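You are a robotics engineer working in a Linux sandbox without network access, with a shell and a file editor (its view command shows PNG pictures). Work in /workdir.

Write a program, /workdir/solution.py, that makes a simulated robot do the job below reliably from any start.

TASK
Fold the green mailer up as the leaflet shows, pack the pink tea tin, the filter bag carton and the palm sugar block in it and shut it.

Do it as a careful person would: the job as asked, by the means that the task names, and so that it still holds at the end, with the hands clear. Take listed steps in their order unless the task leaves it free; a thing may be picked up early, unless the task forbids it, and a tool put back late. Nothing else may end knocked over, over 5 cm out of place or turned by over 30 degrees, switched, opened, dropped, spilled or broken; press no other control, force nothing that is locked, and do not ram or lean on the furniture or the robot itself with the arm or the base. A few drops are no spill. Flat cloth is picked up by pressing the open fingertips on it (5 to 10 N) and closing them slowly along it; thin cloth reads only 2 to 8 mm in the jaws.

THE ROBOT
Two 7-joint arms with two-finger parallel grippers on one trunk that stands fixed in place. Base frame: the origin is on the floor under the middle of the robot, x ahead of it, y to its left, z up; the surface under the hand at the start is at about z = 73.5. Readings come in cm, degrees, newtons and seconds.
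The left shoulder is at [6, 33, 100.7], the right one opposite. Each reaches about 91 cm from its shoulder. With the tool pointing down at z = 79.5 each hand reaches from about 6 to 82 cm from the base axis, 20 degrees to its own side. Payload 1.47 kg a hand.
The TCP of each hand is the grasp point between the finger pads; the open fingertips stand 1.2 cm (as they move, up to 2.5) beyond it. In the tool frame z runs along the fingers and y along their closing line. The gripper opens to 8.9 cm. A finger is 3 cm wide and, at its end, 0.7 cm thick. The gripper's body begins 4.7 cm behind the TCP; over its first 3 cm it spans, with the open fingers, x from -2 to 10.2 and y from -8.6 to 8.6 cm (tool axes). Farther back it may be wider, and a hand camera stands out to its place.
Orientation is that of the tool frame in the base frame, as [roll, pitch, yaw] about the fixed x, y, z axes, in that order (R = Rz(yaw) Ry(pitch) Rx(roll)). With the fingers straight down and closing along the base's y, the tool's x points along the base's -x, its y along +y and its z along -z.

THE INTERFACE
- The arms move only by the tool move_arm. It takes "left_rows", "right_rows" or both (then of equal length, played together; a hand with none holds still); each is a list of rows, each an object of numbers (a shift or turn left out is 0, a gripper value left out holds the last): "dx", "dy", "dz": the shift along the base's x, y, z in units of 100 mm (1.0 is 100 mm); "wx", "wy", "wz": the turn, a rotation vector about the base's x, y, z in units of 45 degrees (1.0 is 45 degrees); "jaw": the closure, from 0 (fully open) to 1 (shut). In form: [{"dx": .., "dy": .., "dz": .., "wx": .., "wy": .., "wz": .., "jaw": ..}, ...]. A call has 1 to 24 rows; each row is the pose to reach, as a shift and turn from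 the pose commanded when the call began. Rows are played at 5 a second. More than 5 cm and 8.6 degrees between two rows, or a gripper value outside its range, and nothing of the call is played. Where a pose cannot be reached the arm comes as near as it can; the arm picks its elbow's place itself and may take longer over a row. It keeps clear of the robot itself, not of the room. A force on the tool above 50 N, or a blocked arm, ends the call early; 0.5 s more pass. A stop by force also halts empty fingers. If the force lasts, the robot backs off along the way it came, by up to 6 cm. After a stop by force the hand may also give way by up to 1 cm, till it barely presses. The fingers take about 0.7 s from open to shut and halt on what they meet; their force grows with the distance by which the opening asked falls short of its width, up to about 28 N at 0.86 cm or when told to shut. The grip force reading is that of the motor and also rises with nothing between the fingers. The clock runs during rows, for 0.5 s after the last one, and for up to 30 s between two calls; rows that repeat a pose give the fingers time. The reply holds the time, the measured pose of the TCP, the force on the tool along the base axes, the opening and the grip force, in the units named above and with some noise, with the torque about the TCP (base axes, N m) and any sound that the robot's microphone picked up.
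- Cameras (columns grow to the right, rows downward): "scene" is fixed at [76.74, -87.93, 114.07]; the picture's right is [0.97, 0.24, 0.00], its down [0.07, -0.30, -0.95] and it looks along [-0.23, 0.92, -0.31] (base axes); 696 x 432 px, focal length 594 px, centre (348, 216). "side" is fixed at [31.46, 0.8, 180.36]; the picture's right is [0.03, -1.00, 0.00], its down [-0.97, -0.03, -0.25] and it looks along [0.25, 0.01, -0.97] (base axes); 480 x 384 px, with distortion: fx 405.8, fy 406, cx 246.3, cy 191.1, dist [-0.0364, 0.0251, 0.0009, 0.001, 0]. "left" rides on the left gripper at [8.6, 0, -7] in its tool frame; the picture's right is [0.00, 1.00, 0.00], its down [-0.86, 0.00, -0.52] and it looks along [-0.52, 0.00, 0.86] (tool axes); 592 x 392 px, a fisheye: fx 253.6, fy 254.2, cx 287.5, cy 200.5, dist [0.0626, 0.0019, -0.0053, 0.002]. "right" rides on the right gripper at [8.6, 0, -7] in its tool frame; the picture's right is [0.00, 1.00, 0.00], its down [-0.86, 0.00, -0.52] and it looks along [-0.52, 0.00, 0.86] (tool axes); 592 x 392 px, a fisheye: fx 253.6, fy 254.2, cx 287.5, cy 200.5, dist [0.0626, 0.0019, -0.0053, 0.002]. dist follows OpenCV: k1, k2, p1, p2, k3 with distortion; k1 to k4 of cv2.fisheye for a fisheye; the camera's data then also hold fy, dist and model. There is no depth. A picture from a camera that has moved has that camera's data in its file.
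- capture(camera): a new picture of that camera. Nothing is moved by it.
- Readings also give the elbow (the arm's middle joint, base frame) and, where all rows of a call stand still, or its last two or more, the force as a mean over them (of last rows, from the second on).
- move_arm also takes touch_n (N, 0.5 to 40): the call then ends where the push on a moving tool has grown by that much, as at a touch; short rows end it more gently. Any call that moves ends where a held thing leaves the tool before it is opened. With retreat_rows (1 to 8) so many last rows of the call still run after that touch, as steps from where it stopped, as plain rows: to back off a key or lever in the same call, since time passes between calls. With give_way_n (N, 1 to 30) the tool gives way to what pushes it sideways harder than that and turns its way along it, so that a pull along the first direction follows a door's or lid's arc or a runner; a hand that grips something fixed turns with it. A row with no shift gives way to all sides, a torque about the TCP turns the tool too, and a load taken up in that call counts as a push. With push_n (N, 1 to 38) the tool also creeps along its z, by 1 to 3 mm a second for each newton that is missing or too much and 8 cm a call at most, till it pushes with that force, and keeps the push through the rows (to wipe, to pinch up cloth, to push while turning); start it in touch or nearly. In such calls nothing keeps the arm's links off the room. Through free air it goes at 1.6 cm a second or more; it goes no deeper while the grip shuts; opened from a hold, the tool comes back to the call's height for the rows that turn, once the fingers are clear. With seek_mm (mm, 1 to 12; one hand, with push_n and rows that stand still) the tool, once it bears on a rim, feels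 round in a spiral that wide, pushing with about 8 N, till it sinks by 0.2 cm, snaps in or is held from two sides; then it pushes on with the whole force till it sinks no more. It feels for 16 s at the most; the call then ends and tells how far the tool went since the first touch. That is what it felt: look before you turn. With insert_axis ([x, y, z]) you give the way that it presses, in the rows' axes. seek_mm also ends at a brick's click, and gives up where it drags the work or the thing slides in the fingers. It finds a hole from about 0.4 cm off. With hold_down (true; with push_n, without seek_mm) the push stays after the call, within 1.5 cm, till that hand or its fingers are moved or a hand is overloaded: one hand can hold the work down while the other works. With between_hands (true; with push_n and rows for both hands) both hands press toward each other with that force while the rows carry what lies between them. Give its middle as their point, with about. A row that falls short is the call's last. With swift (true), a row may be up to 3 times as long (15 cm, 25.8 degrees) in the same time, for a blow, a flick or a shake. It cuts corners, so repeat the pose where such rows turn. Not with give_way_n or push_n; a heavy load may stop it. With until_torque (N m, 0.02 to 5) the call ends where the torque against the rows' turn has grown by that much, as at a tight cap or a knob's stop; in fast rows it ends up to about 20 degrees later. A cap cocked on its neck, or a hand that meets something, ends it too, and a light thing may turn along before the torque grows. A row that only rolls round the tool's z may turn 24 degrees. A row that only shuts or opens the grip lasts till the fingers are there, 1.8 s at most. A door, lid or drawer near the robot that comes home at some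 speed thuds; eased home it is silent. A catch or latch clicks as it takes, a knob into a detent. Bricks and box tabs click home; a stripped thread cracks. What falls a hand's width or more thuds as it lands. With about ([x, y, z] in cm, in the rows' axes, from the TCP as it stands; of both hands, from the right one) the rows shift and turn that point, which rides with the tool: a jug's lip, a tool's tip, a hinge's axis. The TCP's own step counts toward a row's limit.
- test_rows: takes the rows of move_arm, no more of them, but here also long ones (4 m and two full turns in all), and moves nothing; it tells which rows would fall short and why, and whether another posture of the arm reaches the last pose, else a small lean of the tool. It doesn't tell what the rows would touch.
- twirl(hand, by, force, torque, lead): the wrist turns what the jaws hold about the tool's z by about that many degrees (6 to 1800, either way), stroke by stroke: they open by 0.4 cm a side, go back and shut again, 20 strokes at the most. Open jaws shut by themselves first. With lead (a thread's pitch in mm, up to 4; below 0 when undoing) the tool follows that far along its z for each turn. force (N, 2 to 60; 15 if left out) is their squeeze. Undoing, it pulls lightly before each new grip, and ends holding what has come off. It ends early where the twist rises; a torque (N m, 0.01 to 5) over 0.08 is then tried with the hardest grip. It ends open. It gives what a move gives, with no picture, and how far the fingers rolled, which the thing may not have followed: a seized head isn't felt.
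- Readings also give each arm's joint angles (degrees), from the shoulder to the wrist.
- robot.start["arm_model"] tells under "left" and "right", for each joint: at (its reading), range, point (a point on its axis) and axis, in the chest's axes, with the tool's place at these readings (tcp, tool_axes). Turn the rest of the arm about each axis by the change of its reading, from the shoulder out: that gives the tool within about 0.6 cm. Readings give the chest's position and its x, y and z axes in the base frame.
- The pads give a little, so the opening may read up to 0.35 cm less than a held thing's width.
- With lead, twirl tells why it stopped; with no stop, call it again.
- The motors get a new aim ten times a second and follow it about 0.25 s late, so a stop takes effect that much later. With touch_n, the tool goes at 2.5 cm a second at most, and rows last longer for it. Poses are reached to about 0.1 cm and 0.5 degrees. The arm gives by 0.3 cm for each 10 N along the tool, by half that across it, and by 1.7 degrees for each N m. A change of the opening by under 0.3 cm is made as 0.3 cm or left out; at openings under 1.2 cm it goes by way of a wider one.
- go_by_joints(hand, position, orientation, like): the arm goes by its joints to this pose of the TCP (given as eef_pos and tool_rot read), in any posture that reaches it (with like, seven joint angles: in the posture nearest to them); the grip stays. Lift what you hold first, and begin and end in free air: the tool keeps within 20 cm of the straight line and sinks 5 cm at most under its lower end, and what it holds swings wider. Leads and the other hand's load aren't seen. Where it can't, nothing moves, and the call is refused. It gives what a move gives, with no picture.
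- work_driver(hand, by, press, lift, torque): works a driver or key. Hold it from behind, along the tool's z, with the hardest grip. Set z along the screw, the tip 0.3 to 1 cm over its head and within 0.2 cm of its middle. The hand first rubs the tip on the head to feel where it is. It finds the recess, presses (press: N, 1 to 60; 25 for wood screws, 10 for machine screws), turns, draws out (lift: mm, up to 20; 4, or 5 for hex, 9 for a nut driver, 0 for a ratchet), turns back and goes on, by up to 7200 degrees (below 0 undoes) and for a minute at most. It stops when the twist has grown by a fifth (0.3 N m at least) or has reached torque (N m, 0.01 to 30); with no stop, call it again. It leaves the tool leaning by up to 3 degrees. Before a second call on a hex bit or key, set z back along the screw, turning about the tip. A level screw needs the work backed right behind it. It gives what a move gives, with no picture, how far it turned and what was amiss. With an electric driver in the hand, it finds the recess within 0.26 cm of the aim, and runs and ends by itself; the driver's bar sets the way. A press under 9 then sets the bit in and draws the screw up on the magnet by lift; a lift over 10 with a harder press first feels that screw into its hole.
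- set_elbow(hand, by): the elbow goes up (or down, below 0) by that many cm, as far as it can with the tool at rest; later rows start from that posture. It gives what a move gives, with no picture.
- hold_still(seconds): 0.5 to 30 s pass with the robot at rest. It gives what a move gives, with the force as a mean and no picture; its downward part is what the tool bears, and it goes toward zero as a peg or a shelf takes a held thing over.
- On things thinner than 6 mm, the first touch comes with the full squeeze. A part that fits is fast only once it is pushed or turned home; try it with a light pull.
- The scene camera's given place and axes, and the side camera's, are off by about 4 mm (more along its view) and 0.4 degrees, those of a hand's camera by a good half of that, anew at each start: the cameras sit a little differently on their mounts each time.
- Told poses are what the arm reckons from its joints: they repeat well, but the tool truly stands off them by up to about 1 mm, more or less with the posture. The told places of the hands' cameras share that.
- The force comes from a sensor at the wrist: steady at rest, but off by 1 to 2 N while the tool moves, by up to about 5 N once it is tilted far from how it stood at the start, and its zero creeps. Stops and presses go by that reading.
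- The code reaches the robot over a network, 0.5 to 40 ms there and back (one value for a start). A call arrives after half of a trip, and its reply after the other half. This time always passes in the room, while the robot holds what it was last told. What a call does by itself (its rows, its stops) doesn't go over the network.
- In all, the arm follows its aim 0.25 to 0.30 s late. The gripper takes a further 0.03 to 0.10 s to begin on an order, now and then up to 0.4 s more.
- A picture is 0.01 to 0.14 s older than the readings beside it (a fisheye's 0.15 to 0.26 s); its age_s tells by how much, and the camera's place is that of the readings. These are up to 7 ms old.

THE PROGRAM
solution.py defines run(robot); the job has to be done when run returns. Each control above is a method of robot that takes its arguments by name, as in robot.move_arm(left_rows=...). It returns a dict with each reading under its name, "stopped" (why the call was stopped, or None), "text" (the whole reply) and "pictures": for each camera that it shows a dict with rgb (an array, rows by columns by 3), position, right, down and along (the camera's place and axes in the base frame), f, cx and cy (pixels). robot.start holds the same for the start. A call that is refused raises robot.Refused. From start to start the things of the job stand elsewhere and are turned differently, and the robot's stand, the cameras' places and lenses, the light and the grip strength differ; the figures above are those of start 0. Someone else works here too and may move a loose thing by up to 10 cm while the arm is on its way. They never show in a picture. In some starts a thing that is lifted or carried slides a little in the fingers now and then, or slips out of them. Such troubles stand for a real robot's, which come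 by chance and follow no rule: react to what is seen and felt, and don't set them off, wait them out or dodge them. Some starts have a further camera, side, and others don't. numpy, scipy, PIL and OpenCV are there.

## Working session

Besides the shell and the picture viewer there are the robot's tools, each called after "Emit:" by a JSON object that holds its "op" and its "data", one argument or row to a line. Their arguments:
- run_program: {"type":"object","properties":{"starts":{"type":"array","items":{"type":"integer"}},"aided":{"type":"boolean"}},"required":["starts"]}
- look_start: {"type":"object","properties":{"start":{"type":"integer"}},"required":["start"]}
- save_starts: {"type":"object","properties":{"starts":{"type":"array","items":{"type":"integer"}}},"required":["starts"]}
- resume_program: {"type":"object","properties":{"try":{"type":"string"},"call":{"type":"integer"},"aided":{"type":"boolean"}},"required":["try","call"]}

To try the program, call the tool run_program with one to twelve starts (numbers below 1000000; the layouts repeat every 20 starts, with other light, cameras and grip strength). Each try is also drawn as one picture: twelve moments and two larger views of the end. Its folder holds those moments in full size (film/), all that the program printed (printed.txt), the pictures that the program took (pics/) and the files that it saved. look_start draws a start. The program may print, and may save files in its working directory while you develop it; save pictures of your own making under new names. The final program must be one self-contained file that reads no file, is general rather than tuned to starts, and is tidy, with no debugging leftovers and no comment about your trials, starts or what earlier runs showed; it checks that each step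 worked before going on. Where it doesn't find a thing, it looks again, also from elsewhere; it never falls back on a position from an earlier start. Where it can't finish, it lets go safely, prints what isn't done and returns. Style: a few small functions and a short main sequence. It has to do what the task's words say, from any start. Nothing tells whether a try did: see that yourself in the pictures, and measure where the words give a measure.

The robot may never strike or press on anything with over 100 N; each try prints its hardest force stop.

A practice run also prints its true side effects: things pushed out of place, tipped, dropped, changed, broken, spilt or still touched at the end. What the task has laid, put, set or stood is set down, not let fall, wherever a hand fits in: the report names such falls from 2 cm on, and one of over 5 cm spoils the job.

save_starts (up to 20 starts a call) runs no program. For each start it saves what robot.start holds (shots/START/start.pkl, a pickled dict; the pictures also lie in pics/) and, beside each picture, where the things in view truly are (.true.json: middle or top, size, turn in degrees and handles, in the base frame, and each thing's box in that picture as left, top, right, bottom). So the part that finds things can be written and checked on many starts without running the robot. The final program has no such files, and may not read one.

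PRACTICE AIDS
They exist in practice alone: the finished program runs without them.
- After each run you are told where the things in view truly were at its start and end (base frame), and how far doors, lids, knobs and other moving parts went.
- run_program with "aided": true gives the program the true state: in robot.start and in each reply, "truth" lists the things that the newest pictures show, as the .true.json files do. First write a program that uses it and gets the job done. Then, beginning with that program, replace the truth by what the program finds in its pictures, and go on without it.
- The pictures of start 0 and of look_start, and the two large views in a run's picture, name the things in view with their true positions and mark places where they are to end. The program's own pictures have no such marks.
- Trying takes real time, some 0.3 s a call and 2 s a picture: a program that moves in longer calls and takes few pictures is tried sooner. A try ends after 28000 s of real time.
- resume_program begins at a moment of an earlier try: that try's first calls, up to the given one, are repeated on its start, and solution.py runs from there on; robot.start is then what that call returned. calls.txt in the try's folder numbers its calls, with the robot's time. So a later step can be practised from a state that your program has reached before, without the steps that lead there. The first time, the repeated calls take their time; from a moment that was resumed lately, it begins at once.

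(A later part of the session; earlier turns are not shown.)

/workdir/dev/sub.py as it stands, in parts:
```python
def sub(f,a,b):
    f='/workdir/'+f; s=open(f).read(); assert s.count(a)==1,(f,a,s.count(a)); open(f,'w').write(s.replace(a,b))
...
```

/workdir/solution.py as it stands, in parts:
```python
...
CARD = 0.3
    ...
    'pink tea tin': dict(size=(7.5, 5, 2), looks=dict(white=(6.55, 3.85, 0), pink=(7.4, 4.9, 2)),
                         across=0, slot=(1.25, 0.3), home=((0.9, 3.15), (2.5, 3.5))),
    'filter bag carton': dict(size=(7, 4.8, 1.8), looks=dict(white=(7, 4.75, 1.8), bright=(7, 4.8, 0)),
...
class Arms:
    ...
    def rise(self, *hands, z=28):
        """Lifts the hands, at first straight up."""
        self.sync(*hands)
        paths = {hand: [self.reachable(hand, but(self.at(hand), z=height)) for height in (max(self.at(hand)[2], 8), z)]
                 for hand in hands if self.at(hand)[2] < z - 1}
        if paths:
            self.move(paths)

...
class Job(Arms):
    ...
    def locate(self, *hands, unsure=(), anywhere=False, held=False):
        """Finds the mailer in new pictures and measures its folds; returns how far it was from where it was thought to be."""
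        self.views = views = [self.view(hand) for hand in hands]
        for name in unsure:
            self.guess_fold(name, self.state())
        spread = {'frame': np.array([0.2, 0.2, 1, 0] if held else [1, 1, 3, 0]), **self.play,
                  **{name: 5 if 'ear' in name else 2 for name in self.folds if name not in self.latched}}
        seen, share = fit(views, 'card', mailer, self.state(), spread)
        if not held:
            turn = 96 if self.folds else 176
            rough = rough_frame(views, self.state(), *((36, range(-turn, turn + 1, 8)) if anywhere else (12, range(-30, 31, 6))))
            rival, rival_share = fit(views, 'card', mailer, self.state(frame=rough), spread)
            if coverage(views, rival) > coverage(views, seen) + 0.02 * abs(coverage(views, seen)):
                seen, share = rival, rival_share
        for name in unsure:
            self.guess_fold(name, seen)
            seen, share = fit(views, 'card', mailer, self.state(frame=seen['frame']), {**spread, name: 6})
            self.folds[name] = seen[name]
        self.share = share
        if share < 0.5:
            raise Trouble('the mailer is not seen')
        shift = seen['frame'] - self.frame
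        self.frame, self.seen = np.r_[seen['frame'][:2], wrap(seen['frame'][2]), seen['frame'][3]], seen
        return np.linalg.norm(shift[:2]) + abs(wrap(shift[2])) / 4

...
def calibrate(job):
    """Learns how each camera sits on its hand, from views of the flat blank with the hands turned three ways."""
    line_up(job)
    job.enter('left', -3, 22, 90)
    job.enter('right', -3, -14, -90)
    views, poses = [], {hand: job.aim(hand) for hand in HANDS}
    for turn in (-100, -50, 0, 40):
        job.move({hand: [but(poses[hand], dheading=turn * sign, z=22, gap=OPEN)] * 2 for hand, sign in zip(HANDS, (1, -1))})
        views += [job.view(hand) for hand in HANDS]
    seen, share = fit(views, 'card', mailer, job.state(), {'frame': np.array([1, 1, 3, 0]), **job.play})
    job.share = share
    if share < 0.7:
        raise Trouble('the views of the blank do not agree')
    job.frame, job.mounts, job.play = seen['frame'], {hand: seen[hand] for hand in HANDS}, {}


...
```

```bash
cd /workdir && cat src/e_walls.py src/g_lid.py src/h_main.py
```

```text
# ---------------------------------------------------------------- front and back wall

def stand_by(job, left, right, unsure=()):
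    """Raises both hands, brings them over the given places (u, v, heading) and looks at the mailer."""
    places, job.unsure = dict(zip(HANDS, (left, right))), unsure
    job.rise(*HANDS)
    for hand in sorted(HANDS, key=lambda hand: np.linalg.norm(job.at(hand)[:2] - places[other(hand)][:2])):
        job.enter(hand, *places[hand])
    job.locate(*HANDS, unsure=unsure)


def presser(u, v, heading):
    """Open fingers on flat card, leaning away so that the other hand has room."""
    return np.r_[u, v, CARD + 1.55 * sin(25), heading, turned([25, 0], heading), OPEN]


def under(crease, heading, angle, radius, lean):
    """The closed fingers bearing from outside on a wall that stands at an angle."""
    out = turned([1, 0], heading)
    return np.r_[crease + out * (radius * cos(angle) + 0.15 * sin(angle) + 1.55 * cos(lean)),
                 0.15 + radius * sin(angle) - 0.15 * cos(angle) - 1.55 * sin(lean), heading, out * lean, 0]


def lean_on_edge(job, hand, point, heading, force, gap=0):
    """Feels the table beside an edge of the flat card, then presses the fingers' side against the edge."""
    out = turned([1, 0], heading)
    pose = np.r_[point + out * 2.5, 4, heading, 0, 0, gap]
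    job.go(hand, pose, but(pose, z=0.6))
    job.go(hand, but(pose, z=-0.6), step=0.2, touch_n=2)
    floor = job.at(hand)[2]
    job.go(hand, *[but(pose, z=floor + 0.12)] * 2)
    if job.go(hand, np.r_[point + out * 0.5, floor + 0.12, pose[3:]], step=0.15, touch_n=2):
        raise Trouble('the edge of the card is not felt')
    pose = np.r_[job.at(hand)[:2] + out * 0.1, floor - 0.03, pose[3:]]
    job.go(hand, pose)
    missing = force
    for _ in range(5):
        pose[:2] -= out * missing / 13
        job.go(hand, pose, pose, pose, step=0.4)
        missing = force - job.force(hand)[:2] @ out
        if missing < 0.07 * force:
            break
    return pose


def check_fold(job, name, least, held=False):
    job.locate(*HANDS, unsure=[name], held=held)
    if job.seen[name] < least:
        raise Trouble(f'the {name} panel does not stay up')


def raise_front(job):
    """Lifts the front wall's edge by friction, gets under it and bends it well past upright, as it springs back."""
    if job.folds.get('front', 0) < 20:
        line_up(job)
    stand_by(job, (-2.5, 14, 90), (-2.5, -16, -90), unsure=['front'])
    job.move({'left': [[-2.5, 6, 12, 90, 0, 25, OPEN]], 'right': [[-2.5, -17, 14, -90, 0, 0, 0]]})
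    job.hold('left', presser(-2.5, 2.7, 90), 25)
    job.confirm('right')
    if job.seen['front'] < 20:
        pose, angles = lean_on_edge(job, 'right', np.array([-2.5, -12.2]), -90, 15.5), np.arange(4, 69, 4)
        ease = np.interp(angles, [20, 45, 70], [0, 0.2, 0.5])
        job.go('right', *[but(pose, dv=6.3 * (1 - cos(a)) - e, dz=6.3 * sin(a) + 0.05 - 0.7 * e) for a, e in zip(angles, ease)])
        job.go('right', but(job.aim('right'), dv=-1.2, dz=0.7), but(job.aim('right'), dv=-6), step=1)
        job.folds['front'] = 33
        check_fold(job, 'front', 18, held=True)
    arc = [under(np.array([-2.5, -5.9]), -90, a, np.interp(a, [90, 130], [4.3, 5.2]), 25)
           for a in (*np.linspace(25, 140, 11), 146, 152, 157, 135, 120, 105, 97, 90, 83, 70)]
    job.go('right', but(arc[0], dv=-3.5), *arc[:14])
    job.wait(6)
    job.go('right', *arc[14:], but(arc[-1], dv=-3, dz=6))
    job.unhold('left')
    job.folds.update({'front': 90, 'left front ear': -20, 'right front ear': -20})
    job.rise(*HANDS)
    check_fold(job, 'front', 80)


def pry_lid(job):
    """Lifts the tuck's edge a little by friction with one finger, then slips the other finger under it as a ramp."""
    pose = but(lean_on_edge(job, 'left', np.array([-3.2, 29.5]), 96, 5, gap=3), dv=-0.3, dz=3.7)
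    job.go('left', pose, step=0.6)
    corner = pose[:3] + [*turned([-1.55, 2.1], 96), 0]
    dipped = swung(pose, [0, 20, 0], corner)
    ramp = swung(dipped, [-30, 0, 0], corner)
    job.go('left', dipped, ramp, swung(ramp, -10 * np.array([0, sin(30), cos(30)]), corner), turn=5)


def raise_back(job):
    """Does the same with the back wall, which is lifted by way of the lid."""
    slide(job, wall_place(job))
    stand_by(job, (-5, 28, 96), (-18, -2, 180), unsure=['back'])
    job.move({'left': [[-3.5, 34, 14, 96, 0, 0, 3]], 'right': [but(presser(-17.5, 0, 180), dz=9)]})
    job.confirm(*HANDS)
    job.hold('right', presser(-17.5, 0, 180), 22)
    job.confirm('left')
    job.folds.setdefault('lid', 0)
    crease = np.array([-3, 5.9])
    arc = [under(crease, 90, a, np.interp(a, [10, 50, 90, 105, 118, 130], [22.4, 21, 21, 15, 9, 5.2]), np.interp(a, [60, 100], [35, 25]))
           for a in (5.5, *range(10, 91, 10), 97, 105, 112, 118, 124, 130, 138, 144, 150, 155, 160)]
    if job.seen['back'] + 0.7 * job.seen.get('lid', 0) < 8:
        pry_lid(job)
    else:
        job.go('left', but(arc[0], dv=4, dz=5), but(arc[0], dv=3.5), arc[0])
    job.go('left', *arc[1:3])
    job.folds.update(back=12, lid=10)
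    check_fold(job, 'back', 6, held=True)
    job.go('left', *arc[3:])
    job.wait(6)
    arc = [under(crease, 90, a, 5.2, 30) for a in (140, 128, 116, 108, 101, 95, 90, 85, 80)]
    job.go('left', *arc, but(arc[-1], dv=6, dz=6))
    job.unhold('right')
    job.folds.update({'back': 89, 'lid': 0, 'left back ear': -20, 'right back ear': -20})
    job.rise(*HANDS)
    check_fold(job, 'back', 80)


# ---------------------------------------------------------------- side walls

BACK_EAR = [(19, 2, 10, 40, 0), (18, 11, 5, 40, 7), (13.6, 11, 1.7, 40, 7), (13.6, 6.9, 1.7, 40, 7), (13.5, 5, 1.7, 39, 0),
            (12.9, 3.4, 1.8, 37, -8), (10.8, 2.3, 2.3, 36, -17), (8, 2.8, 2.8, 26, -18), (6.4, 3.8, 3, 20, -20), (6.1, 4.3, 3, 18, -22)]
BACK_EAR_OUT = [(6.6, 3.5, 3, 20, -20), (8, 2.6, 3, 22, -18), (9.8, 2.2, 3, 22, -18), (11.5, 2, 3, 22, -16), (12.5, 0, 8, 20, -8)]
FRONT_EAR = [(13.6, -10.8, 8, 8, 0)] + [(u, v, 2.3, 8, 0) for u, v in (
    (13.6, -10.8), (14, -6.5), (13.6, -4), (12.2, -2.4), (9.6, -1.9), (7.8, -2.2), (6.8, -2.9))]
FRONT_EAR_OUT = [(7.8, -2.2, 2.3, 8, 0), (9.6, -1.9, 2.3, 8, 0), (11.5, -1.9, 2.3, 8, 0), (13, -2, 8, 8, 0)]
ROLL_OVER = [(19.9, 4.8, 25, -15), (18.2, 7, 20, -20), (15.2, 9, 12, -25), (12, 10, 5), (9.8, 9.9, 3), (7.7, 9.6), (6, 8.9), (4.9, 8.3)]
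ROLL_ASTRIDE = [(5.5, 8.2, 2.2), (6.5, 8.2, 4.4), (7.4, 8.2, 6.2), (8.05, 8.1, 7.2), (8.05, 7, 7.2)]
ROLL_DOWN = [(8, 6.2, 6.8), (7.45, 5.8, 5.2), (7.5, 4.6, 4.9), (7.5, 3.2, 4.8), (7.5, 1.8, 4.7)]


def grip_front(job, hand, pose):
    """Takes the upright front wall between the jaws."""
    pose = but(pose, gap=4)
    job.go(hand, but(pose, z=12, dv=-1), but(pose, z=9, dv=-1))
    job.confirm(*HANDS)
    job.go(hand, but(pose, z=7.5, dv=-1), but(pose, dv=-0.6), but(pose, gap=0), but(pose, gap=0))
    job.sync(hand)


def let_go(job, hand):
    job.sync(hand)
    pose = but(job.at(hand), gap=3.5)
    job.go(hand, pose, pose, but(pose, z=10))


def steady(job, hand):
    """Holds the mailer by its front wall, leaning out of the other hand's way."""
    grip_front(job, hand, sided(hand, [4, -6, 3.2, 0, 25, 0, 0]))
    job.locate(*HANDS, held=True)


def slide(job, goal):
    """Slides the mailer by its front wall: away from the board first, then round, then home."""
    if is_at(job, goal):
        return
    overview(job)
    job.enter('left', -3, -8, 0)
    grip_front(job, 'left', [-3, -6, 3.2, 0, 0, 0, 0])
    held, start = but(job.at('left'), dz=0.1), job.frame
    aside = np.r_[start[0], max(start[1], goal[1]), goal[2] + wrap(start[2] - goal[2]), start[3]]
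    frames = [*np.linspace(aside, np.r_[min(start[0], goal[0]), aside[1], goal[2:]], 12), goal]
    job.go('left', *[job.within(frame, held) for frame in frames], step=2.5)
    job.frame = goal
    let_go(job, 'left')


def side_place(job):
    """Where the sides are rolled: lid away from the robot, the right flap clear of the board."""
    room = job.room
    return np.array([max(min(48, room['far'] - 18), room['near'] + 8), max(room['board'] + 28, 15), -90, job.frame[3]])


def fold_ear(job, hand, way_in, way_out):
    """Sweeps an ear round, well past square, with the closed fingers low, where the wall behind it does not give."""
    way_in, way_out = ([[u, v, z, 0, *lean, 0] for u, v, z, *lean in way] for way in (way_in, way_out))
    job.work(hand, *way_in[:3])
    job.work(hand, *way_in[3:], step=2.5)
    job.wait(4)
    job.work(hand, *way_out, step=2)


def right_back_wall(job, hand):
    """Pushes the back wall upright again, from behind the wing, so that its ear lies low enough for the roll."""
    arc = [[12, 5.9 + 14 * cos(a) + 1.7 / sin(a), 14 * sin(a), 90, 45, 0, 0] for a in (62, 70, 78, 84, 89, 93, 93, 91, 88, 85, 81, 77)]
    job.work(hand, [19, 0, 12, 90, 45, 0, 0], but(arc[0], du=7), *arc, but(arc[-1], du=7), [21, 0, 12, 45, 30, 0, 0])


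def on_side(u, z, lean_u=0, lean_v=-28, gap=0):
    """A pose at the middle of the right side wall, with the jaws across it and the wrist leaning away from the lid."""
    return np.array([u, 0, z, 90, lean_u, lean_v, gap])


def roll_side(job, hand):
    """Gets under the side flap while the other hand tips the box, and rolls it over the ears."""
    side, held = 1 if hand == 'right' else -1, job.aim(other(hand))
    u, z = turned([held[0] + 9.3 * side, held[2]], 7.5 * side)
    over, beside, below, lifting = (sided(hand, on_side(*point, 30, -10)) for point in ((25.5, 7), (25, 1.3), (21.7, 1.4), (21.1, 2.6)))
    job.move({hand: [over, beside], other(hand): [held, but(held, u=u - 9.3 * side, z=z, dlean_u=-7.5 * side)]})
    job.go(hand, below, step=1.5)
    job.move({hand: [lifting], other(hand): [held]}, turn=3)
    job.work(hand, *[on_side(*point) for point in ROLL_OVER], step=1.5)
    job.work(hand, *[on_side(u, z, gap=gap) for u, z, gap in ROLL_ASTRIDE], step=0.6)
    job.folds.update({f'{hand} outer': 90, f'{hand} top': 70, f'{hand} inner': 109})
    if not job.work(hand, *[on_side(u, z, gap=gap) for u, z, gap in ROLL_DOWN], step=0.7, touch_n=25):
        raise Trouble('the inner wall does not go down')


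def latch_side(job, hand):
    """Pinches the rolled wall and draws it down so that its tabs find their slots, then presses on its top until they click home."""
    job.heard, free = '', on_side(8.97, 1.8, gap=3)
    job.work(hand, *[on_side(min(9.575 - gap / 2, 9), 2, gap=gap) for gap in (4, 3.4, 2.8, 2.3, 1.8, 1.3, 0)], step=0.06)
    job.work(hand, on_side(9, 0.5), on_side(9, 0.5), step=0.1, touch_n=24)
    job.work(hand, free, free, but(free, v=-1, z=9.5), on_side(8.6, 9), on_side(8.6, 7.7))
    job.work(hand, on_side(8.6, 6.1), on_side(8.6, 6.1), step=0.2, touch_n=26)
    job.work(hand, but(on_side(9, 10), v=-3))
    if 'click' not in job.heard:
        raise Trouble(f'the tabs of the {hand} wall did not click home')
    job.latched.update(dict.fromkeys(['front', 'back', *(f'{hand} {name}' for name in ('front ear', 'back ear', 'outer', 'top', 'inner'))], 90))


def take_sides(job, hand, place):
    """Brings the working hand over a place on its own side, and has the other one hold the front wall."""
    places = {hand: place, other(hand): (8, -7, 0)}
    stand_by(job, *[sided(h, [*places[h][:2], 0, places[h][2], 0, 0, 0])[[0, 1, 3]] for h in HANDS])
    steady(job, other(hand))


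def close_side(job, hand):
    slide(job, side_place(job))
    take_sides(job, hand, (18, -4, 0))
    if f'{hand} outer' not in job.folds:
        fold_ear(job, hand, BACK_EAR, BACK_EAR_OUT)
        fold_ear(job, hand, FRONT_EAR, FRONT_EAR_OUT)
        job.folds.update({f'{hand} front ear': 85, f'{hand} back ear': 85})
        if not job.latched:
            right_back_wall(job, hand)
        job.locate(*HANDS, held=True)
    roll_side(job, hand)
    latch_side(job, hand)
    let_go(job, other(hand))


# ---------------------------------------------------------------- shutting

LID_CREASE, TUCK_CREASE, LID_LENGTH = np.array([6.0, 6.45]), np.array([6.0, 17.92]), 11.47


def tipped(pose, angle, about):
    """The pose swung forward about the line along u through the point (v, z)."""
    return swung(pose, [angle, 0, 0], np.r_[0, about])


def crease_tuck(job):
    """Grips the tuck flap and bends it forward, while the lid leans back to keep the hand upright."""
    take_sides(job, 'right', (14, 3, 0))
    shut_jaws, open_jaws = (np.array([3, 6.15, 20.1, 0, 35, 0, gap]) for gap in (0, 5))

    def bent(pose, lid, tuck):
        return tipped(tipped(pose, tuck, TUCK_CREASE), lid, LID_CREASE)
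    job.go('right', but(open_jaws, du=8 * sin(35), dz=8 * cos(35)), open_jaws, shut_jaws, shut_jaws)
    job.go('right', *[bent(shut_jaws, *angles) for angles in np.linspace((0, 0), (-35, 110), 21)[1:]])
    job.wait(4)
    job.go('right', *[bent(shut_jaws, *angles) for angles in np.linspace((-35, 110), (-8, 66), 7)])
    job.go('right', *[bent(pose, -8, 66) for pose in (open_jaws, open_jaws, but(open_jaws, du=9, dz=3))], [20, 3, 24, 10, 30, -10, 0])
    job.folds.update(tuck=61, lid=-7)
    let_go(job, 'left')


def fold_wing(job, hand):
    """Sweeps a wing of the lid round, well past square."""
    take_sides(job, hand, (22, 8, 20))

    def at(angle, back=0):
        heading = np.interp(angle, [0, 70, 155], [18, -20, -62])
        pose = [*([8.2, 6] + turned([4, 0.95 + back], -angle)), 12.3, heading, *turned([55, 0], heading), 0]
        return tipped(pose, job.folds['lid'], LID_CREASE)
    job.work(hand, but(at(0, 2.5), du=5, dz=3), at(0, 2.5), *map(at, range(0, 151, 10)), at(156), at(161))
    job.wait(5)
    job.work(hand, *map(at, (140, 125, 110, 95, 80)), but(at(80), du=5, dz=2))
    job.folds[f'{hand} wing'] = 88
    let_go(job, other(hand))


def over_corner(lid, gap=8.8, lean=0, tuck=None):
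    """Open jaws astride the corner of lid and tuck: one finger behind the lid, the other on the tuck if its angle is given."""
    rear = LID_CREASE + turned([0.15, LID_LENGTH - 3], lid)
    if tuck:
        chord = rear - LID_CREASE - turned([0, LID_LENGTH], lid) - turned([0.15, 3], lid + tuck)
        gap, lean = np.linalg.norm(chord), bearing(chord)
    tip = rear - turned([gap / 2, 0], lean)
    return tipped([4.5, tip[0], tip[1] + 1.55 * sin(15), 180, -15, 0, gap], lean, tip)


def shut(job):
    """Lowers the lid, curls the tuck in behind the front wall and presses the lid home."""
    stand_by(job, (-12, 2, 180), (16, -3, 0), unsure=['lid'])
    first = min(job.seen['lid'] - 10, 45)
    job.go('right', [13, -1, 13, 0, 25, 0, OPEN])
    job.confirm(*HANDS)
    job.hold('right', [10.35, 0, 6.2, 0, 25, 0, OPEN], 18)
    job.locate(*HANDS, held=True)
    arc = [over_corner(lid, lean=np.interp(lid, [0, 45], [-10, 0])) for lid in np.linspace(first, 55, 14)]
    job.go('left', but(arc[0], z=25), *arc)
    job.go('left', *[over_corner(55, tuck=tuck) for tuck in (65, 75, 85, 95, 104, 112)])
    job.go('left', *[over_corner(lid, tuck=112) for lid in (58, 61, 64, 68)], over_corner(68, 6, 15), over_corner(72, 7))
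    job.go('left', *[over_corner(lid, 7) for lid in (75, 78, 81, 84, 86, 88, 90, 91, 92)])
    job.wait(5)
    job.go('left', but(job.aim('left'), dz=1), but(job.aim('left'), dz=8), step=1)
    job.unhold('right')
    job.folds.update(lid=91, tuck=88)
    stand_by(job, (-14, -3, 180), (14, -3, 0), unsure=['lid'])
    job.go('left', *[[-15, -3, 16, 180, -40, 0, OPEN]] * 2)
    job.locate('left', unsure=['lid'], held=True)
    job.rise('left')
    if job.seen['lid'] < 87:
        raise Trouble('the lid is not shut')


# ---------------------------------------------------------------- the job

def back_off(job):
    """Sets a held good down, lets go of the mailer and lifts both hands clear."""
    job.sync(*HANDS)
    if holds_good(job):
        lay_aside(job)
    job.carried = 0
    job.move({hand: [but(job.at(hand), gap=max(job.reply[hand + '_opening'], 3.5))] * 2 for hand in HANDS})
    try:
        job.rise(*HANDS)
    except Trouble:
        for hand in HANDS:
            job.enter(hand, *job.at(hand)[[0, 1, 3]])


def attempt(job, step, *details):
    """Does a step; after trouble it backs off, looks for the mailer anew and tries again."""
    for count in range(8):
        try:
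            if count:
                overview(job, (0, -8, 8)[(count - 1) % 3], job.unsure)
            step(job, *details)
            return True
        except Trouble as trouble:
            print(f'{step.__name__}: {trouble}')
        with contextlib.suppress(Trouble):
            back_off(job)
    return False


def run(robot):
    job = Job(robot)
    steps = [('find the mailer', survey), ('line the blank up', calibrate), ('raise the front wall', raise_front), ('raise the back wall', raise_back),
             *[(f'close the {hand} side', close_side, hand) for hand in HANDS], *[(f'pack the {name}', pack, name) for name in GOODS],
             ('make room for the lid', make_room), ('crease the tuck', crease_tuck), *[(f'fold the {hand} wing', fold_wing, hand) for hand in HANDS[::-1]], ('shut the lid', shut)]
    for done, (_, *step) in enumerate(steps):
        if not attempt(job, *step):
            print('Not done:', ', '.join(step[0] for step in steps[done:]))
            return
    print('The mailer is folded, packed and shut.')
```

```bash
cd /workdir && cat src/f_pack.py; cat dev/mk2.sh dev/sub.py
```

```text
# ---------------------------------------------------------------- packing

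OVER_WALL = 11.5


def in_mailer(job, found):
    """A good's place and yaw in the mailer's frame."""
    return np.r_[turned(found[:2] - job.frame[:2], -job.frame[2]), found[2] - job.frame[2]]


def is_inside(job, found):
    return (np.abs(in_mailer(job, found)[:2]) < [8.5, 5.8]).all()


def look_in_box(job, good):
    """The place of a good within the walls and how far it is askew, as seen from one of three places; or None."""
    for u in (2, -3, 7):
        job.rise('right')
        job.enter('right', u, 4, -90, z=27)
        job.locate(*HANDS)
        found = find_good(job.views[1], job.mounts, good, job.frame, 7, heights=(CARD, CARD + 2))
        if found is not None and is_inside(job, found):
            place = in_mailer(job, found)
            return place[:2], wrap(2 * (place[2] - 90 * good['across'])) / 2


def look_down(job, spot):
    """A view from straight over a spot of the table."""
    job.rise('right')
    job.enter('right', *to_frame(np.r_[spot[0], spot[1] + 8, 0, -90, 0, 0, 0], job.frame)[[0, 1, 3]])
    return job.view('right')


def seek(job, good):
    """The frame of a good outside the mailer, as seen from over the board or the rest of the table; or None."""
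    board, box = job.room['middle'], job.frame[:2]
    for spot in (board, job.room['spare'], (board + box) / 2, board + [12, -8], box - [10, 10]):
        found = find_good(look_down(job, spot - [0, 5]), job.mounts, good, spot, 24)
        if found is not None and not is_inside(job, found):
            return found


def lay_flat(job, good):
    """Looks between the mailer and the board for a good that has landed on an edge, and tips it over."""
    (long, wide, thick), colour = good['size'], list(good['looks'])[-1]
    spots = np.linspace(job.frame[:2] - [0, 14], job.room['middle'] - [0, 8], 5)
    stand_ready(job, aside=12)
    for spot in spots:
        view = look_down(job, spot)
        for size in ((long, thick, wide), (wide, thick, long)):
            found = find_good(view, job.mounts, dict(size=size, looks={colour: size}), spot, 12, heights=(0, BOARD), least=1.2)
            if found is not None:
                frame = grasp_frame(job, found, 1)
                side = np.sign(turned(job.room['spare'] - frame[:2], -frame[2])[0])
                start, end = (job.within(frame, np.array([side * u, 0, size[2] - 1, -90, 0, 0, 0])) for u in (-3.5, 1.5))
                job.enter('right', *start[[0, 1, 3]], z=22)
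                job.go('right', but(start, dz=3))
                if job.go('right', start, step=0.5, touch_n=4):
                    job.go('right', end, but(end, dz=3), step=0.5)
                return


def grasp_frame(job, found, across):
    """The good's frame with u along the jaws, the way round that suits the wrist and keeps the camera off the lid."""
    def cost(frame):
        camera = to_frame(to_base(np.array([0, -10, 0, 0, 0, 0, 0]), frame), job.frame)
        roll = wrap(frame[2] - 90 - bearing(frame[:2] - job.shoulder['right']))
        return 500 * (abs(roll) > 150) + 300 * (np.linalg.norm(camera[:2] - [12, 6]) < 9) - roll
    return min((np.r_[found[:2], found[2] + 90 * across + turn, found[3]] for turn in (0, 180)), key=cost)


def pick(job, name, found, across):
    """Grips a good by its ends (0) or sides (1) and lifts it a little.

    Returns the grip as a pose in the good's frame, or None if there is no room for the fingers.
    """
    good, frame = GOODS[name], grasp_frame(job, found, across)
    width = good['size'][across]
    grip = np.array([0, 0, 0.7, -90, 0, 0, min(width + 2.6, OPEN)])
    job.rise('right')
    job.enter('right', *job.within(frame, but(grip, v=5))[[0, 1, 3]], z=22)
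    for pose in (but(grip, v=5, z=13), but(grip, v=0.5, z=5)):
        job.go('right', *[job.reachable('right', job.within(frame, pose))] * 2)
        found = find_good(job.view('right'), job.mounts, good, frame, 4, least=1.1)
        if found is None:
            raise Trouble(f'the {name} has been moved')
        frame = np.r_[found[:2], frame[2] + wrap(2 * (found[2] + 90 * across - frame[2])) / 2, found[3]]
    job.go('right', job.within(frame, but(grip, z=3)))
    if not job.go('right', job.within(frame, grip), step=1, touch_n=6):
        job.go('right', but(job.aim('right'), dz=0.6))
    if to_frame(job.aims['right'], frame)[2] > 1.7:
        return None
    if abs(job.grip('right') - width) > 0.5:
        raise Trouble(f'the {name} is not gripped well')
    job.carried, grip = job.gap['right'], to_frame(job.aims['right'], frame)
    job.go('right', but(job.aim('right'), dz=1), but(job.aim('right'), z=6), step=2)
    return grip


def holds_good(job):
    return 0 < job.carried < job.reply['right_opening'] + 0.6


def lower(job, pose):
    """Lowers the held good by touch, pressing it level at the end; returns how far above the pose it came to rest."""
    if job.go('right', but(pose, dz=3.4), step=0.5, touch_n=6):
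        job.go('right', but(pose, dz=-1.2), step=0.2, touch_n=10)
    return job.at('right')[2] - pose[2]


def release(job):
    job.carried, free = 0, but(job.at('right'), dz=0.1, dgap=0.8)
    job.go('right', free, free, but(free, dz=5))


def lay_aside(job):
    """Sets the held good down on the free spot of the table."""
    spot, here = job.room['spare'], job.aim('right')
    pose = to_frame(np.r_[spot, TABLE + 0.3, bearing(spot - job.shoulder['right']) - 90, 0, 0, here[6]], job.frame)
    way_out = [but(here, z=OVER_WALL), but(here, z=OVER_WALL, u=22)] if here[0] < 18 else [but(here, z=6)]
    job.go('right', *way_out, but(pose, z=6), step=3)
    lower(job, pose)
    release(job)


def put(job, name, grip):
    """Carries the good over the side wall and sets it down in its place."""
    good = GOODS[name]
    down = but(grip, du=good['slot'][0], dv=good['slot'][1], dz=CARD)
    for path in ([but(job.aim('right'), u=28, v=-3), but(down, u=28, v=-3, z=6), but(down, u=20, v=-3, z=OVER_WALL)],
                 [but(down, v=-1, z=OVER_WALL), but(down, z=8)]):
        job.go('right', *path, step=3)
        job.confirm(*HANDS)
        if not holds_good(job):
            raise Trouble(f'the {name} has slipped from the fingers')
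    job.go('right', but(down, z=6.5), step=1)
    if lower(job, down) > 3.3:
        raise Trouble(f'something is in the way of the {name}')
    release(job)


def push(job, good, place, goal):
    """Pushes a good in the mailer to the left with the closed fingers; returns whether there was room for them beside it."""
    start, end = (np.array([u + good['size'][good['across']] / 2 + 0.95, np.clip(place[1], -3.3, 0.5), 1.45, -90, 0, 0, 0]) for u in (place[0] + 1, goal[0]))
    job.go('right', job.reachable('right', but(start, z=24)), but(start, z=5))
    free = job.go('right', start, step=0.5, touch_n=4)
    if free:
        job.go('right', end, end, but(end, du=0.3, z=2.3), step=0.5)
    job.go('right', but(job.aim('right'), z=9))
    return free


def drag(job, good, place, goal, turn):
    """Presses on top of a good in the mailer and slides it from its place toward a goal, as far as the hand has room."""
    low, high, turn = np.array([-5, -3.3]), np.array([5, 0.5]), np.clip(turn, -40, 40)
    offset = np.clip(0, low - np.minimum(place, goal), high - np.maximum(place, goal))
    first = np.clip(place + offset, low, high)
    last = np.clip(goal + turned(first - place, turn), low, high)
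    start = np.r_[first, CARD + good['size'][2], -90 - turn / 2, -1.6 * min(first[0], last[0], 0), 0, 0]
    job.go('right', job.reachable('right', but(start, z=24)), but(start, z=6))
    job.go('right', but(start, dz=-0.6), step=0.3, touch_n=4)
    start = job.aim('right')
    end = but(start, u=last[0], v=last[1], dheading=turn)
    job.go('right', start, start, end, end, step=0.3, turn=3, push_n=6)
    job.go('right', but(job.aim('right'), dz=1), but(job.aim('right'), z=9), step=2)


def settle(job, good, low, high):
    """Slides a good until it lies square, with its middle between two points; returns whether it is seen in the mailer."""
    for _ in range(4):
        seen = look_in_box(job, good)
        if seen is None:
            return False
        (place, skew), goal = seen, np.clip(seen[0], low, high)
        if np.abs(goal - place).max() + abs(skew) / 20 < 0.4:
            break
        if not (goal[0] + 1.2 < place[0] < 0 and push(job, good, place, goal)):
            drag(job, good, place, goal, -skew)
    return True


def stand_ready(job, aside=0):
    """Slides the mailer to where the right hand reaches into it, or aside of that, and has the left camera watch it."""
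    place = side_place(job)
    slide(job, np.r_[place[0], min(place[1], max(65 - place[0], job.room['board'] + 12)) + aside, place[2:]])
    stand_by(job, (-18, -2, 180), (2, 4, -90))
    job.go('left', [-17, -2, 24, 180, -20, 0, OPEN])


def fetch(job, name, found):
    """Picks a good up for packing. One that lies too close to the mailer or to another good is only moved to a free spot."""
    across, close = GOODS[name]['across'], np.linalg.norm(found[:2] - job.frame[:2]) < 20
    if close:
        stand_ready(job, aside=12)
    grip = pick(job, name, found, across)
    if grip is not None and not close:
        return grip
    if grip is not None or pick(job, name, found, 1 - across) is not None:
        lay_aside(job)
    raise Trouble(f'the {name} lay too close to something')


def pack(job, name):
    """Packs a good, unless it has already fallen into the mailer, and slides it out of the next one's way."""
    good = GOODS[name]
    stand_ready(job)
    found = seek(job, good)
    if found is not None:
        put(job, name, fetch(job, name, found))
    if not settle(job, good, *good['home']):
        lay_flat(job, good)
        raise Trouble(f'the {name} is not seen in the mailer')


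def make_room(job):
    """Slides the goods clear of where the lid's wings and tuck come down."""
    stand_ready(job)
    for good in GOODS.values():
        half = np.roll(good['size'][:2], good['across']) / 2
        settle(job, good, [-7.2, -4.6] + half, [7.2, 5.9] - half)


#!/bin/bash
cd /workdir; cat src/[a-z]_*.py "$@" > solution.py; python3 -m py_compile solution.py; date +%T
def sub(f,a,b):
    f='/workdir/'+f; s=open(f).read(); assert s.count(a)==1,(f,a,s.count(a)); open(f,'w').write(s.replace(a,b))
def between(f,a,b,new):
    f='/workdir/'+f; s=open(f).read(); i=s.index(a); j=s.index(b,i+1) if b else len(s); open(f,'w').write(s[:i]+new+s[j:])
A,B,C,D,E,F,G,H=['src/'+n+'.py' for n in 'a_geom b_see c_arms d_cage e_walls f_pack g_lid h_main'.split()]
```

```bash
cd /workdir && cp -r src /tmp/src_088 && cat > /tmp/e.py <<'EOF'
exec(open('/workdir/dev/sub.py').read())
sub(F, """    for u in (2, -3, 7):
        job.rise('right')""", """    for u, z in ((2, CARD), (-3, CARD), (2, CARD + 2), (7, CARD)):
        job.rise('right')""")
sub(F, "heights=(CARD, CARD + 2))", "heights=(z,))")
sub(F, "as seen from one of three places; or None.", "looked for from several places; or None.")
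sub(A, "home=((0.9, 3.15), (2.5, 3.5))", "home=((0.9, 2.95), (2.5, 3.5))")
sub(F, "[-7.2, -4.6] + half", "[-7.2, -4.7] + half")
sub(C, "        self.share = share\n", "")
sub(D, "    job.share = share\n", "")
EOF
python3 /tmp/e.py && dev/mk2.sh && python3 -m pyflakes solution.py; wc solution.py; cat dev/spy.py | head -80; ls runs | tail -3
```

```text
21:26:37
 1240  7851 62422 solution.py


# ---- development overlay
import builtins, traceback, pickle
def print(*a):
    with open('log.txt', 'a') as f: f.write(' '.join(str(x) for x in a) + '\n')
TRUE = {}; FRESH = set(); COUNT = [0]
NAMES = {'front': 'front wall', 'back': 'back wall', 'lid': 'lid', 'tuck': 'tuck flap'}
for _h in HANDS:
    for _a, _b in (('front ear', 'front ear'), ('back ear', 'back ear'), ('wing', 'lid wing'), ('outer', 'outer wall'), ('top', 'wall top'), ('inner', 'inner wall')): NAMES[f'{_h} {_a}'] = f'{_h} {_b}'
def _ab(k): return k if ' ' not in k else ''.join(w[0] for w in k.split()).upper()
_vinit = View.__init__
def _vi(s, *a): _vinit(s, *a); s.args = a
View.__init__ = _vi
_call = Arms.call
def call(s, name, **kw):
    r = _call(s, name, **kw); COUNT[0] += 1
    for t in r.get('truth') or []:
        TRUE[t['name'].replace('green mailer ', '')] = t; FRESH.add(t['name'].replace('green mailer ', ''))
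    for l in r['text'].split('\n'):
        if not l.startswith(('left_', 'right_', 'time', 'chest', 'taken', 'stops so far')) and 'joints allow' not in l and 'as much as was asked' not in l and 'touch' not in l and 'out of reach' not in l and 'passed its limit' not in l and ('left the tool' not in l or s.carried):
            print('   !', COUNT[0], name, l[:170])
    for h in HANDS:
        if np.linalg.norm(r[h + '_force']) > 38: print(f"   f {COUNT[0]} {h[0]} [{_f(s.at(h)[:3])}] F[{_f(s.force(h), 0)}] M[{_f(r[h + '_moment'], 1)}] o{r[h + '_opening']}")
    return r
Arms.call = call
def _f(v, n=2): return ','.join(f'{x:.{n}f}' for x in v)
def versus(s):
    m = TRUE.get('green mailer'); o = ''
    if m and 'green mailer' in FRESH: o = f"err[{_f(turned(s.frame[:2] - m['centre'][:2], -s.frame[2]))} {wrap(s.frame[2] - m['yaw']):.1f}]" + (f" tilt{m['tilt']}" if m['tilt'] else '')
    for k, n in NAMES.items():
        t = TRUE[n]['now'] if n in FRESH else None; e = s.seen.get(k, 0)
        if k in getattr(s, 'tell', ()) or (t is not None and abs(t - e) > 5): o += f" {_ab(k)}={e:.0f}/{t}"
    return o
_locate = Job.locate
def locate(s, *hands, **kw):
    FRESH.clear(); s.tell = kw.get('unsure', ()); who = traceback.extract_stack()[-2].name
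    try: return _locate(s, *hands, **kw)
    finally:
        print(f"#{COUNT[0]} {s.reply['time']:.0f}s {who} [{_f(s.frame[:3], 1)}] q{s.share:.2f} {versus(s)}")
        save(s)
def save(s):
    pickle.dump({**{k: v for k, v in s.__dict__.items() if k not in ('robot', 'views') and not callable(v)}, 'shots': [v.args for v in s.views], 'reply': {k: v for k, v in s.reply.items() if k != 'pictures'}, 'truth': TRUE}, open(f'st_{COUNT[0]:03d}.pkl', 'wb'))
Job.locate = locate
def show(s, tag, hands=HANDS):
    print(f"#{COUNT[0]} {s.reply['time']:.0f}s {tag}", *[f"{h[0].upper()}[{_f(s.at(h)[:3])}] F[{_f(s.force(h), 1)}]" for h in hands])
_init = Trouble.__init__
def _tinit(s, *a):
    _init(s, *a); print('   TROUBLE', COUNT[0], a[0].replace('a move fell short: ', '').replace('approached as far as the arm can', '')[:95], '<', *[f'{f.name}:{f.lineno}' for f in traceback.extract_stack()[-5:-1][::-1] if f.name not in ('move', 'go', 'work', 'locate', 'attempt', 'run')])
Trouble.__init__ = _tinit
_find_good, _match_good, SCORES = find_good, match_good, []
def match_good(*a):
    r = _match_good(*a); SCORES.append(r[0]); return r
def find_good(view, state, good, around, reach, **kw):
    SCORES.clear(); f = _find_good(view, state, good, around, reach, **kw); k = len(kw.get('heights', (0, 0, 0))); q = _f([max(SCORES[i:i + k]) for i in range(0, len(SCORES), k)]); n = [k for k in GOODS if sorted(GOODS[k]['size']) == sorted(good['size'])][0]; t = TRUE.get(n)
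    print(f'#{COUNT[0]} good', n[:6], q, 'none' if f is None else _f(np.r_[f[:2] - t['centre'][:2], wrap(2 * (f[2] - t['yaw'])) / 2, f[3] - t['foot_top_z'][0]], 1) if t else 'seen', t and (t['centre'], t['tilt']))
    return f
def resumed(robot, run, call, count=None):
    import glob
    S = pickle.load(open(glob.glob(f'/workdir/runs/{run}/st_{call:03d}.pkl')[0], 'rb')); TRUE.update(S.pop('truth')); S.pop('shots', 0); COUNT[0] = count or call
    robot.start = {**S.get('reply', {}), 'chest position': [0, 0, 100.7], **robot.start}
    job = Job(robot); job.__dict__.update(S); job.share = 0
    if count:
        job.reply = robot.start; job.gap = {h: job.reply[h + '_opening'] for h in HANDS}; job.sync(*HANDS)
    return job
def folds(job, tag, *names):
    FRESH.clear()
    for c in ('scene', 'left'): job.call('capture', camera=c)
    print('  ', tag, *[f"{_ab(k)}={TRUE[NAMES[k]]['now']}" for k in names if NAMES[k] in FRESH])
def guarded(job, work):
    try: work()
    except Trouble:
        for c in ('scene', 'left', 'right'): job.robot.capture(camera=c)
        show(job, 'stop')
    except Exception: print(traceback.format_exc()[-600:])
def traced(job, *names, hands=HANDS):
    _move = Arms.move
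    def move(s, *a, **k):
        r = _move(s, *a, **k)
        keep = s.reply['text']; FRESH.clear()
088_start96
088_start97
088_start98
python3.13: No module named pyflakes
```

Emit:
{"op": "run_program", "data": {
  "starts": [100,101,102,103,104,105,106,107,108,109,110,111]
}}

```text
start 100: the program ran to its end; ended at 703 s after 429 calls; force stops 0; side effects: none; picture: runs/089_start100/film.png
truly, at the start (base frame, cm): green mailer middle [50.1, 0.3, 73.6], turned 23.0 degrees; pink tea tin middle [73.7, -24.1, 75.4], turned 98.0 degrees; green mailer inside top [50.0, 0.7, 73.8], turned 23.0 degrees; filter bag carton middle [64.8, -24.8, 75.3], turned 89.0 degrees; palm sugar block middle [55.8, -25.4, 75.3], turned 97.0 degrees; green mailer left back ear middle [35.9, 4.0, 73.6], turned to 0.0 degrees (shut 90.0, open 0.0); green mailer left outer wall middle [38.6, -4.5, 73.6], turned to -0.0 degrees (shut 90.0, open 0.0); green mailer back wall middle [46.6, 8.7, 73.6], turned to -0.0 degrees (shut 90.0, open 0.0); green mailer left wall top middle [35.4, -5.9, 73.6], turned to -0.0 degrees (shut 90.0, open 0.0); green mailer left lid wing middle [33.4, 12.8, 73.6], turned to 0.0 degrees (shut 90.0, open 0.0); green mailer left inner wall middle [32.2, -7.2, 73.6], turned to -0.0 degrees (shut 90.0, open 0.0); green mailer lid middle [43.1, 16.9, 73.6], turned to -0.0 degrees (shut 90.0, open 0.0); green mailer left front ear middle [42.9, -12.4, 73.6], turned to -0.0 degrees (shut 90.0, open 0.0); green mailer front wall middle [53.6, -8.0, 73.6], turned to 0.0 degrees (shut 90.0, open 0.0); green mailer right back ear middle [57.3, 13.1, 73.6], turned to 0.0 degrees (shut 90.0, open 0.0); green mailer tuck flap middle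 [39.8, 24.7, 73.6], turned to -0.0 degrees (shut 90.0, open 0.0)
truly, at the end (base frame, cm): green mailer middle [48.8, 15.1, 73.6], turned -89.0 degrees; pink tea tin middle [51.8, 14.1, 74.8], turned -90.0 degrees; green mailer inside top [49.2, 15.1, 73.8], turned -89.0 degrees; filter bag carton middle [46.8, 13.5, 74.7], turned -88.0 degrees; palm sugar block middle [49.2, 20.4, 74.7], turned -179.0 degrees; green mailer right wall top middle [49.0, 6.1, 79.9], turned to 92.6 degrees (shut 90.0, open 0.0); green mailer left wall top middle [48.6, 24.1, 79.9], turned to 92.8 degrees (shut 90.0, open 0.0); green mailer right lid wing middle [49.0, 6.8, 77.5], turned to 89.0 degrees (shut 90.0, open 0.0); green mailer left lid wing middle [48.7, 23.3, 77.5], turned to 89.0 degrees (shut 90.0, open 0.0); green mailer right front ear middle [45.7, 6.0, 76.7], turned to 89.5 degrees (shut 90.0, open 0.0); green mailer right outer wall middle [49.0, 5.7, 76.8], turned to 89.6 degrees (shut 90.0, open 0.0); green mailer left outer wall middle [48.6, 24.4, 76.8], turned to 89.6 degrees (shut 90.0, open 0.0); green mailer left front ear middle [45.3, 24.0, 76.7], turned to 89.5 degrees (shut 90.0, open 0.0); green mailer right inner wall middle [49.0, 6.4, 76.8], turned to 86.8 degrees (shut 90.0, open 0.0); green mailer left inner wall middle [48.6, 23.7, 76.8], turned to 86.5 degrees (shut 90.0, open 0.0); green mailer lid middle [48.9, 15.1, 79.8], turned to 90.5 degrees (shut 90.0, open 0.0)
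truly, parts that move: green mailer left back ear turns from 90 (shut) to 0 (open) degrees: 0 at the start, -48.8 to 154.2 on the way, 89.5 at the end; green mailer left outer wall turns from 90 (shut) to 0 (open) degrees: -0 at the start, -0 to 90.4 on the way, 89.6 at the end; green mailer back wall turns from 90 (shut) to 0 (open) degrees: -0 at the start, -0 to 153.7 on the way, 91 at the end; green mailer left wall top turns from 90 (shut) to 0 (open) degrees: -0 at the start, -0.5 to 97.1 on the way, 92.8 at the end; green mailer left lid wing turns from 90 (shut) to 0 (open) degrees: 0 at the start, 0 to 149.9 on the way, 89 at the end; green mailer left inner wall turns from 90 (shut) to 0 (open) degrees: -0 at the start, -0 to 109.8 on the way, 86.5 at the end; green mailer lid turns from 90 (shut) to 0 (open) degrees: -0 at the start, -25.5 to 90.5 on the way, 90.5 at the end; green mailer left front ear turns from 90 (shut) to 0 (open) degrees: -0 at the start, -39.7 to 152.1 on the way, 89.5 at the end
The mailer is folded, packed and shut.

start 101: the program ran to its end; ended at 683 s after 406 calls; force stops 0; side effects: none; picture: runs/089_start101/film.png
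truly, at the start (base frame, cm): green mailer middle [43.9, 12.2, 73.6], turned -126.0 degrees; pink tea tin middle [61.8, -27.3, 75.4], turned 61.0 degrees; green mailer inside top [44.2, 12.0, 73.8], turned -126.0 degrees; filter bag carton middle [54.2, -22.4, 75.3], turned 52.0 degrees; palm sugar block middle [46.6, -17.6, 75.3], turned 60.0 degrees; order board middle [54.2, -22.4, 73.9], turned 57.0 degrees; green mailer right lid wing middle [52.3, -6.9, 73.6], turned to 0.0 degrees (shut 90.0, open 0.0); green mailer front wall middle [36.6, 17.5, 73.6], turned to 0.0 degrees (shut 90.0, open 0.0); green mailer right back ear middle [44.3, -2.4, 73.6], turned to 0.0 degrees (shut 90.0, open 0.0); green mailer left outer wall middle [51.2, 22.4, 73.6], turned to -0.0 degrees (shut 90.0, open 0.0); green mailer left front ear middle [43.5, 26.9, 73.6], turned to -0.0 degrees (shut 90.0, open 0.0); green mailer back wall middle [51.2, 6.9, 73.6], turned to -0.0 degrees (shut 90.0, open 0.0); green mailer left wall top middle [53.2, 25.2, 73.6], turned to 0.0 degrees (shut 90.0, open 0.0); green mailer left back ear middle [57.9, 16.4, 73.6], turned to 0.0 degrees (shut 90.0, open 0.0); green mailer right inner wall middle [32.5, -3.5, 73.6], turned to 0.0 degrees (shut 90.0, open 0.0); green mailer right front ear middle [29.8, 8.1, 73.6], turned to -0.0 degrees (shut 90.0, open 0.0)
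truly, at the end (base frame, cm): green mailer middle [48.8, 18.0, 73.6], turned -92.0 degrees; pink tea tin middle [51.9, 16.9, 74.8], turned 88.0 degrees; green mailer inside top [49.2, 18.0, 73.8], turned -92.0 degrees; filter bag carton middle [46.8, 16.8, 74.7], turned 89.0 degrees; palm sugar block middle [49.4, 23.2, 74.7], turned 179.0 degrees; green mailer right wall top middle [48.5, 8.9, 79.9], turned to 93.2 degrees (shut 90.0, open 0.0); green mailer left wall top middle [49.1, 27.0, 79.9], turned to 92.1 degrees (shut 90.0, open 0.0); green mailer right lid wing middle [48.6, 9.7, 77.4], turned to 89.0 degrees (shut 90.0, open 0.0); green mailer left lid wing middle [49.1, 26.2, 77.4], turned to 90.0 degrees (shut 90.0, open 0.0); green mailer right outer wall middle [48.5, 8.6, 76.8], turned to 89.6 degrees (shut 90.0, open 0.0); green mailer right front ear middle [45.2, 9.1, 76.7], turned to 89.5 degrees (shut 90.0, open 0.0); green mailer left outer wall middle [49.1, 27.3, 76.8], turned to 89.6 degrees (shut 90.0, open 0.0); green mailer left front ear middle [45.8, 27.1, 76.7], turned to 89.5 degrees (shut 90.0, open 0.0); green mailer right inner wall middle [48.5, 9.3, 76.8], turned to 86.1 degrees (shut 90.0, open 0.0); green mailer left inner wall middle [49.1, 26.6, 76.8], turned to 87.3 degrees (shut 90.0, open 0.0); green mailer lid middle [48.8, 18.0, 79.7], turned to 91.3 degrees (shut 90.0, open 0.0)
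truly, parts that move: green mailer right lid wing turns from 90 (shut) to 0 (open) degrees: 0 at the start, -1.7 to 149.5 on the way, 89 at the end; green mailer front wall turns from 90 (shut) to 0 (open) degrees: 0 at the start, 0 to 153.9 on the way, 89.4 at the end; green mailer right back ear turns from 90 (shut) to 0 (open) degrees: 0 at the start, -47.3 to 160.1 on the way, 89.5 at the end; green mailer left outer wall turns from 90 (shut) to 0 (open) degrees: -0 at the start, -0.7 to 90.4 on the way, 89.6 at the end; green mailer left front ear turns from 90 (shut) to 0 (open) degrees: -0 at the start, -54.7 to 149.8 on the way, 89.5 at the end; green mailer back wall turns from 90 (shut) to 0 (open) degrees: -0 at the start, -0 to 153.3 on the way, 91 at the end; green mailer left wall top turns from 90 (shut) to 0 (open) degrees: 0 at the start, -0.7 to 97.5 on the way, 92.1 at the end; green mailer left back ear turns from 90 (shut) to 0 (open) degrees: 0 at the start, -47.3 to 153.3 on the way, 89.5 at the end
The mailer is folded, packed and shut.

start 102: the program ran to its end; ended at 668 s after 402 calls; force stops 0; side effects: none; picture: runs/089_start102/film.png
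truly, at the start (base frame, cm): green mailer middle [48.7, 16.5, 73.6], turned -83.0 degrees; pink tea tin middle [64.9, -24.9, 75.4], turned 68.0 degrees; green mailer inside top [49.1, 16.6, 73.8], turned -83.0 degrees; filter bag carton middle [56.8, -20.9, 75.3], turned 59.0 degrees; palm sugar block middle [48.8, -16.9, 75.3], turned 67.0 degrees; green mailer front wall middle [39.7, 15.4, 73.6], turned to 0.0 degrees (shut 90.0, open 0.0); green mailer right front ear middle [41.3, 3.9, 73.6], turned to -0.0 degrees (shut 90.0, open 0.0); green mailer right outer wall middle [50.2, 4.1, 73.6], turned to -0.0 degrees (shut 90.0, open 0.0); green mailer right wall top middle [50.7, 0.7, 73.6], turned to 0.0 degrees (shut 90.0, open 0.0); green mailer back wall middle [57.7, 17.6, 73.6], turned to -0.0 degrees (shut 90.0, open 0.0); green mailer left front ear middle [38.4, 27.0, 73.6], turned to -0.0 degrees (shut 90.0, open 0.0); green mailer left outer wall middle [47.2, 28.9, 73.6], turned to -0.0 degrees (shut 90.0, open 0.0); green mailer right back ear middle [59.0, 6.1, 73.6], turned to 0.0 degrees (shut 90.0, open 0.0); green mailer right inner wall middle [51.1, -2.7, 73.6], turned to 0.0 degrees (shut 90.0, open 0.0); green mailer left wall top middle [46.7, 32.4, 73.6], turned to 0.0 degrees (shut 90.0, open 0.0); green mailer left back ear middle [56.1, 29.2, 73.6], turned to 0.0 degrees (shut 90.0, open 0.0)
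truly, at the end (base frame, cm): green mailer middle [48.4, 18.5, 73.6], turned -93.0 degrees; pink tea tin middle [51.3, 17.1, 74.8], turned 86.0 degrees; filter bag carton middle [46.1, 17.3, 74.7], turned 87.0 degrees; palm sugar block middle [49.0, 23.9, 74.7], turned 177.0 degrees; green mailer right wall top middle [47.9, 9.5, 79.9], turned to 92.5 degrees (shut 90.0, open 0.0); green mailer left wall top middle [48.9, 27.5, 79.9], turned to 93.1 degrees (shut 90.0, open 0.0); green mailer right lid wing middle [48.0, 10.3, 77.4], turned to 89.0 degrees (shut 90.0, open 0.0); green mailer left lid wing middle [48.9, 26.8, 77.4], turned to 89.0 degrees (shut 90.0, open 0.0); green mailer right front ear middle [44.6, 9.7, 76.7], turned to 89.5 degrees (shut 90.0, open 0.0); green mailer right outer wall middle [47.9, 9.2, 76.8], turned to 89.6 degrees (shut 90.0, open 0.0); green mailer right inner wall middle [47.9, 9.9, 76.8], turned to 86.8 degrees (shut 90.0, open 0.0); green mailer left outer wall middle [48.9, 27.9, 76.8], turned to 89.6 degrees (shut 90.0, open 0.0); green mailer left inner wall middle [48.9, 27.2, 76.8], turned to 86.3 degrees (shut 90.0, open 0.0); green mailer lid middle [48.4, 18.5, 79.7], turned to 90.8 degrees (shut 90.0, open 0.0); green mailer right back ear middle [51.1, 9.4, 76.6], turned to 89.5 degrees (shut 90.0, open 0.0); green mailer left back ear middle [52.1, 27.4, 76.6], turned to 89.5 degrees (shut 90.0, open 0.0)
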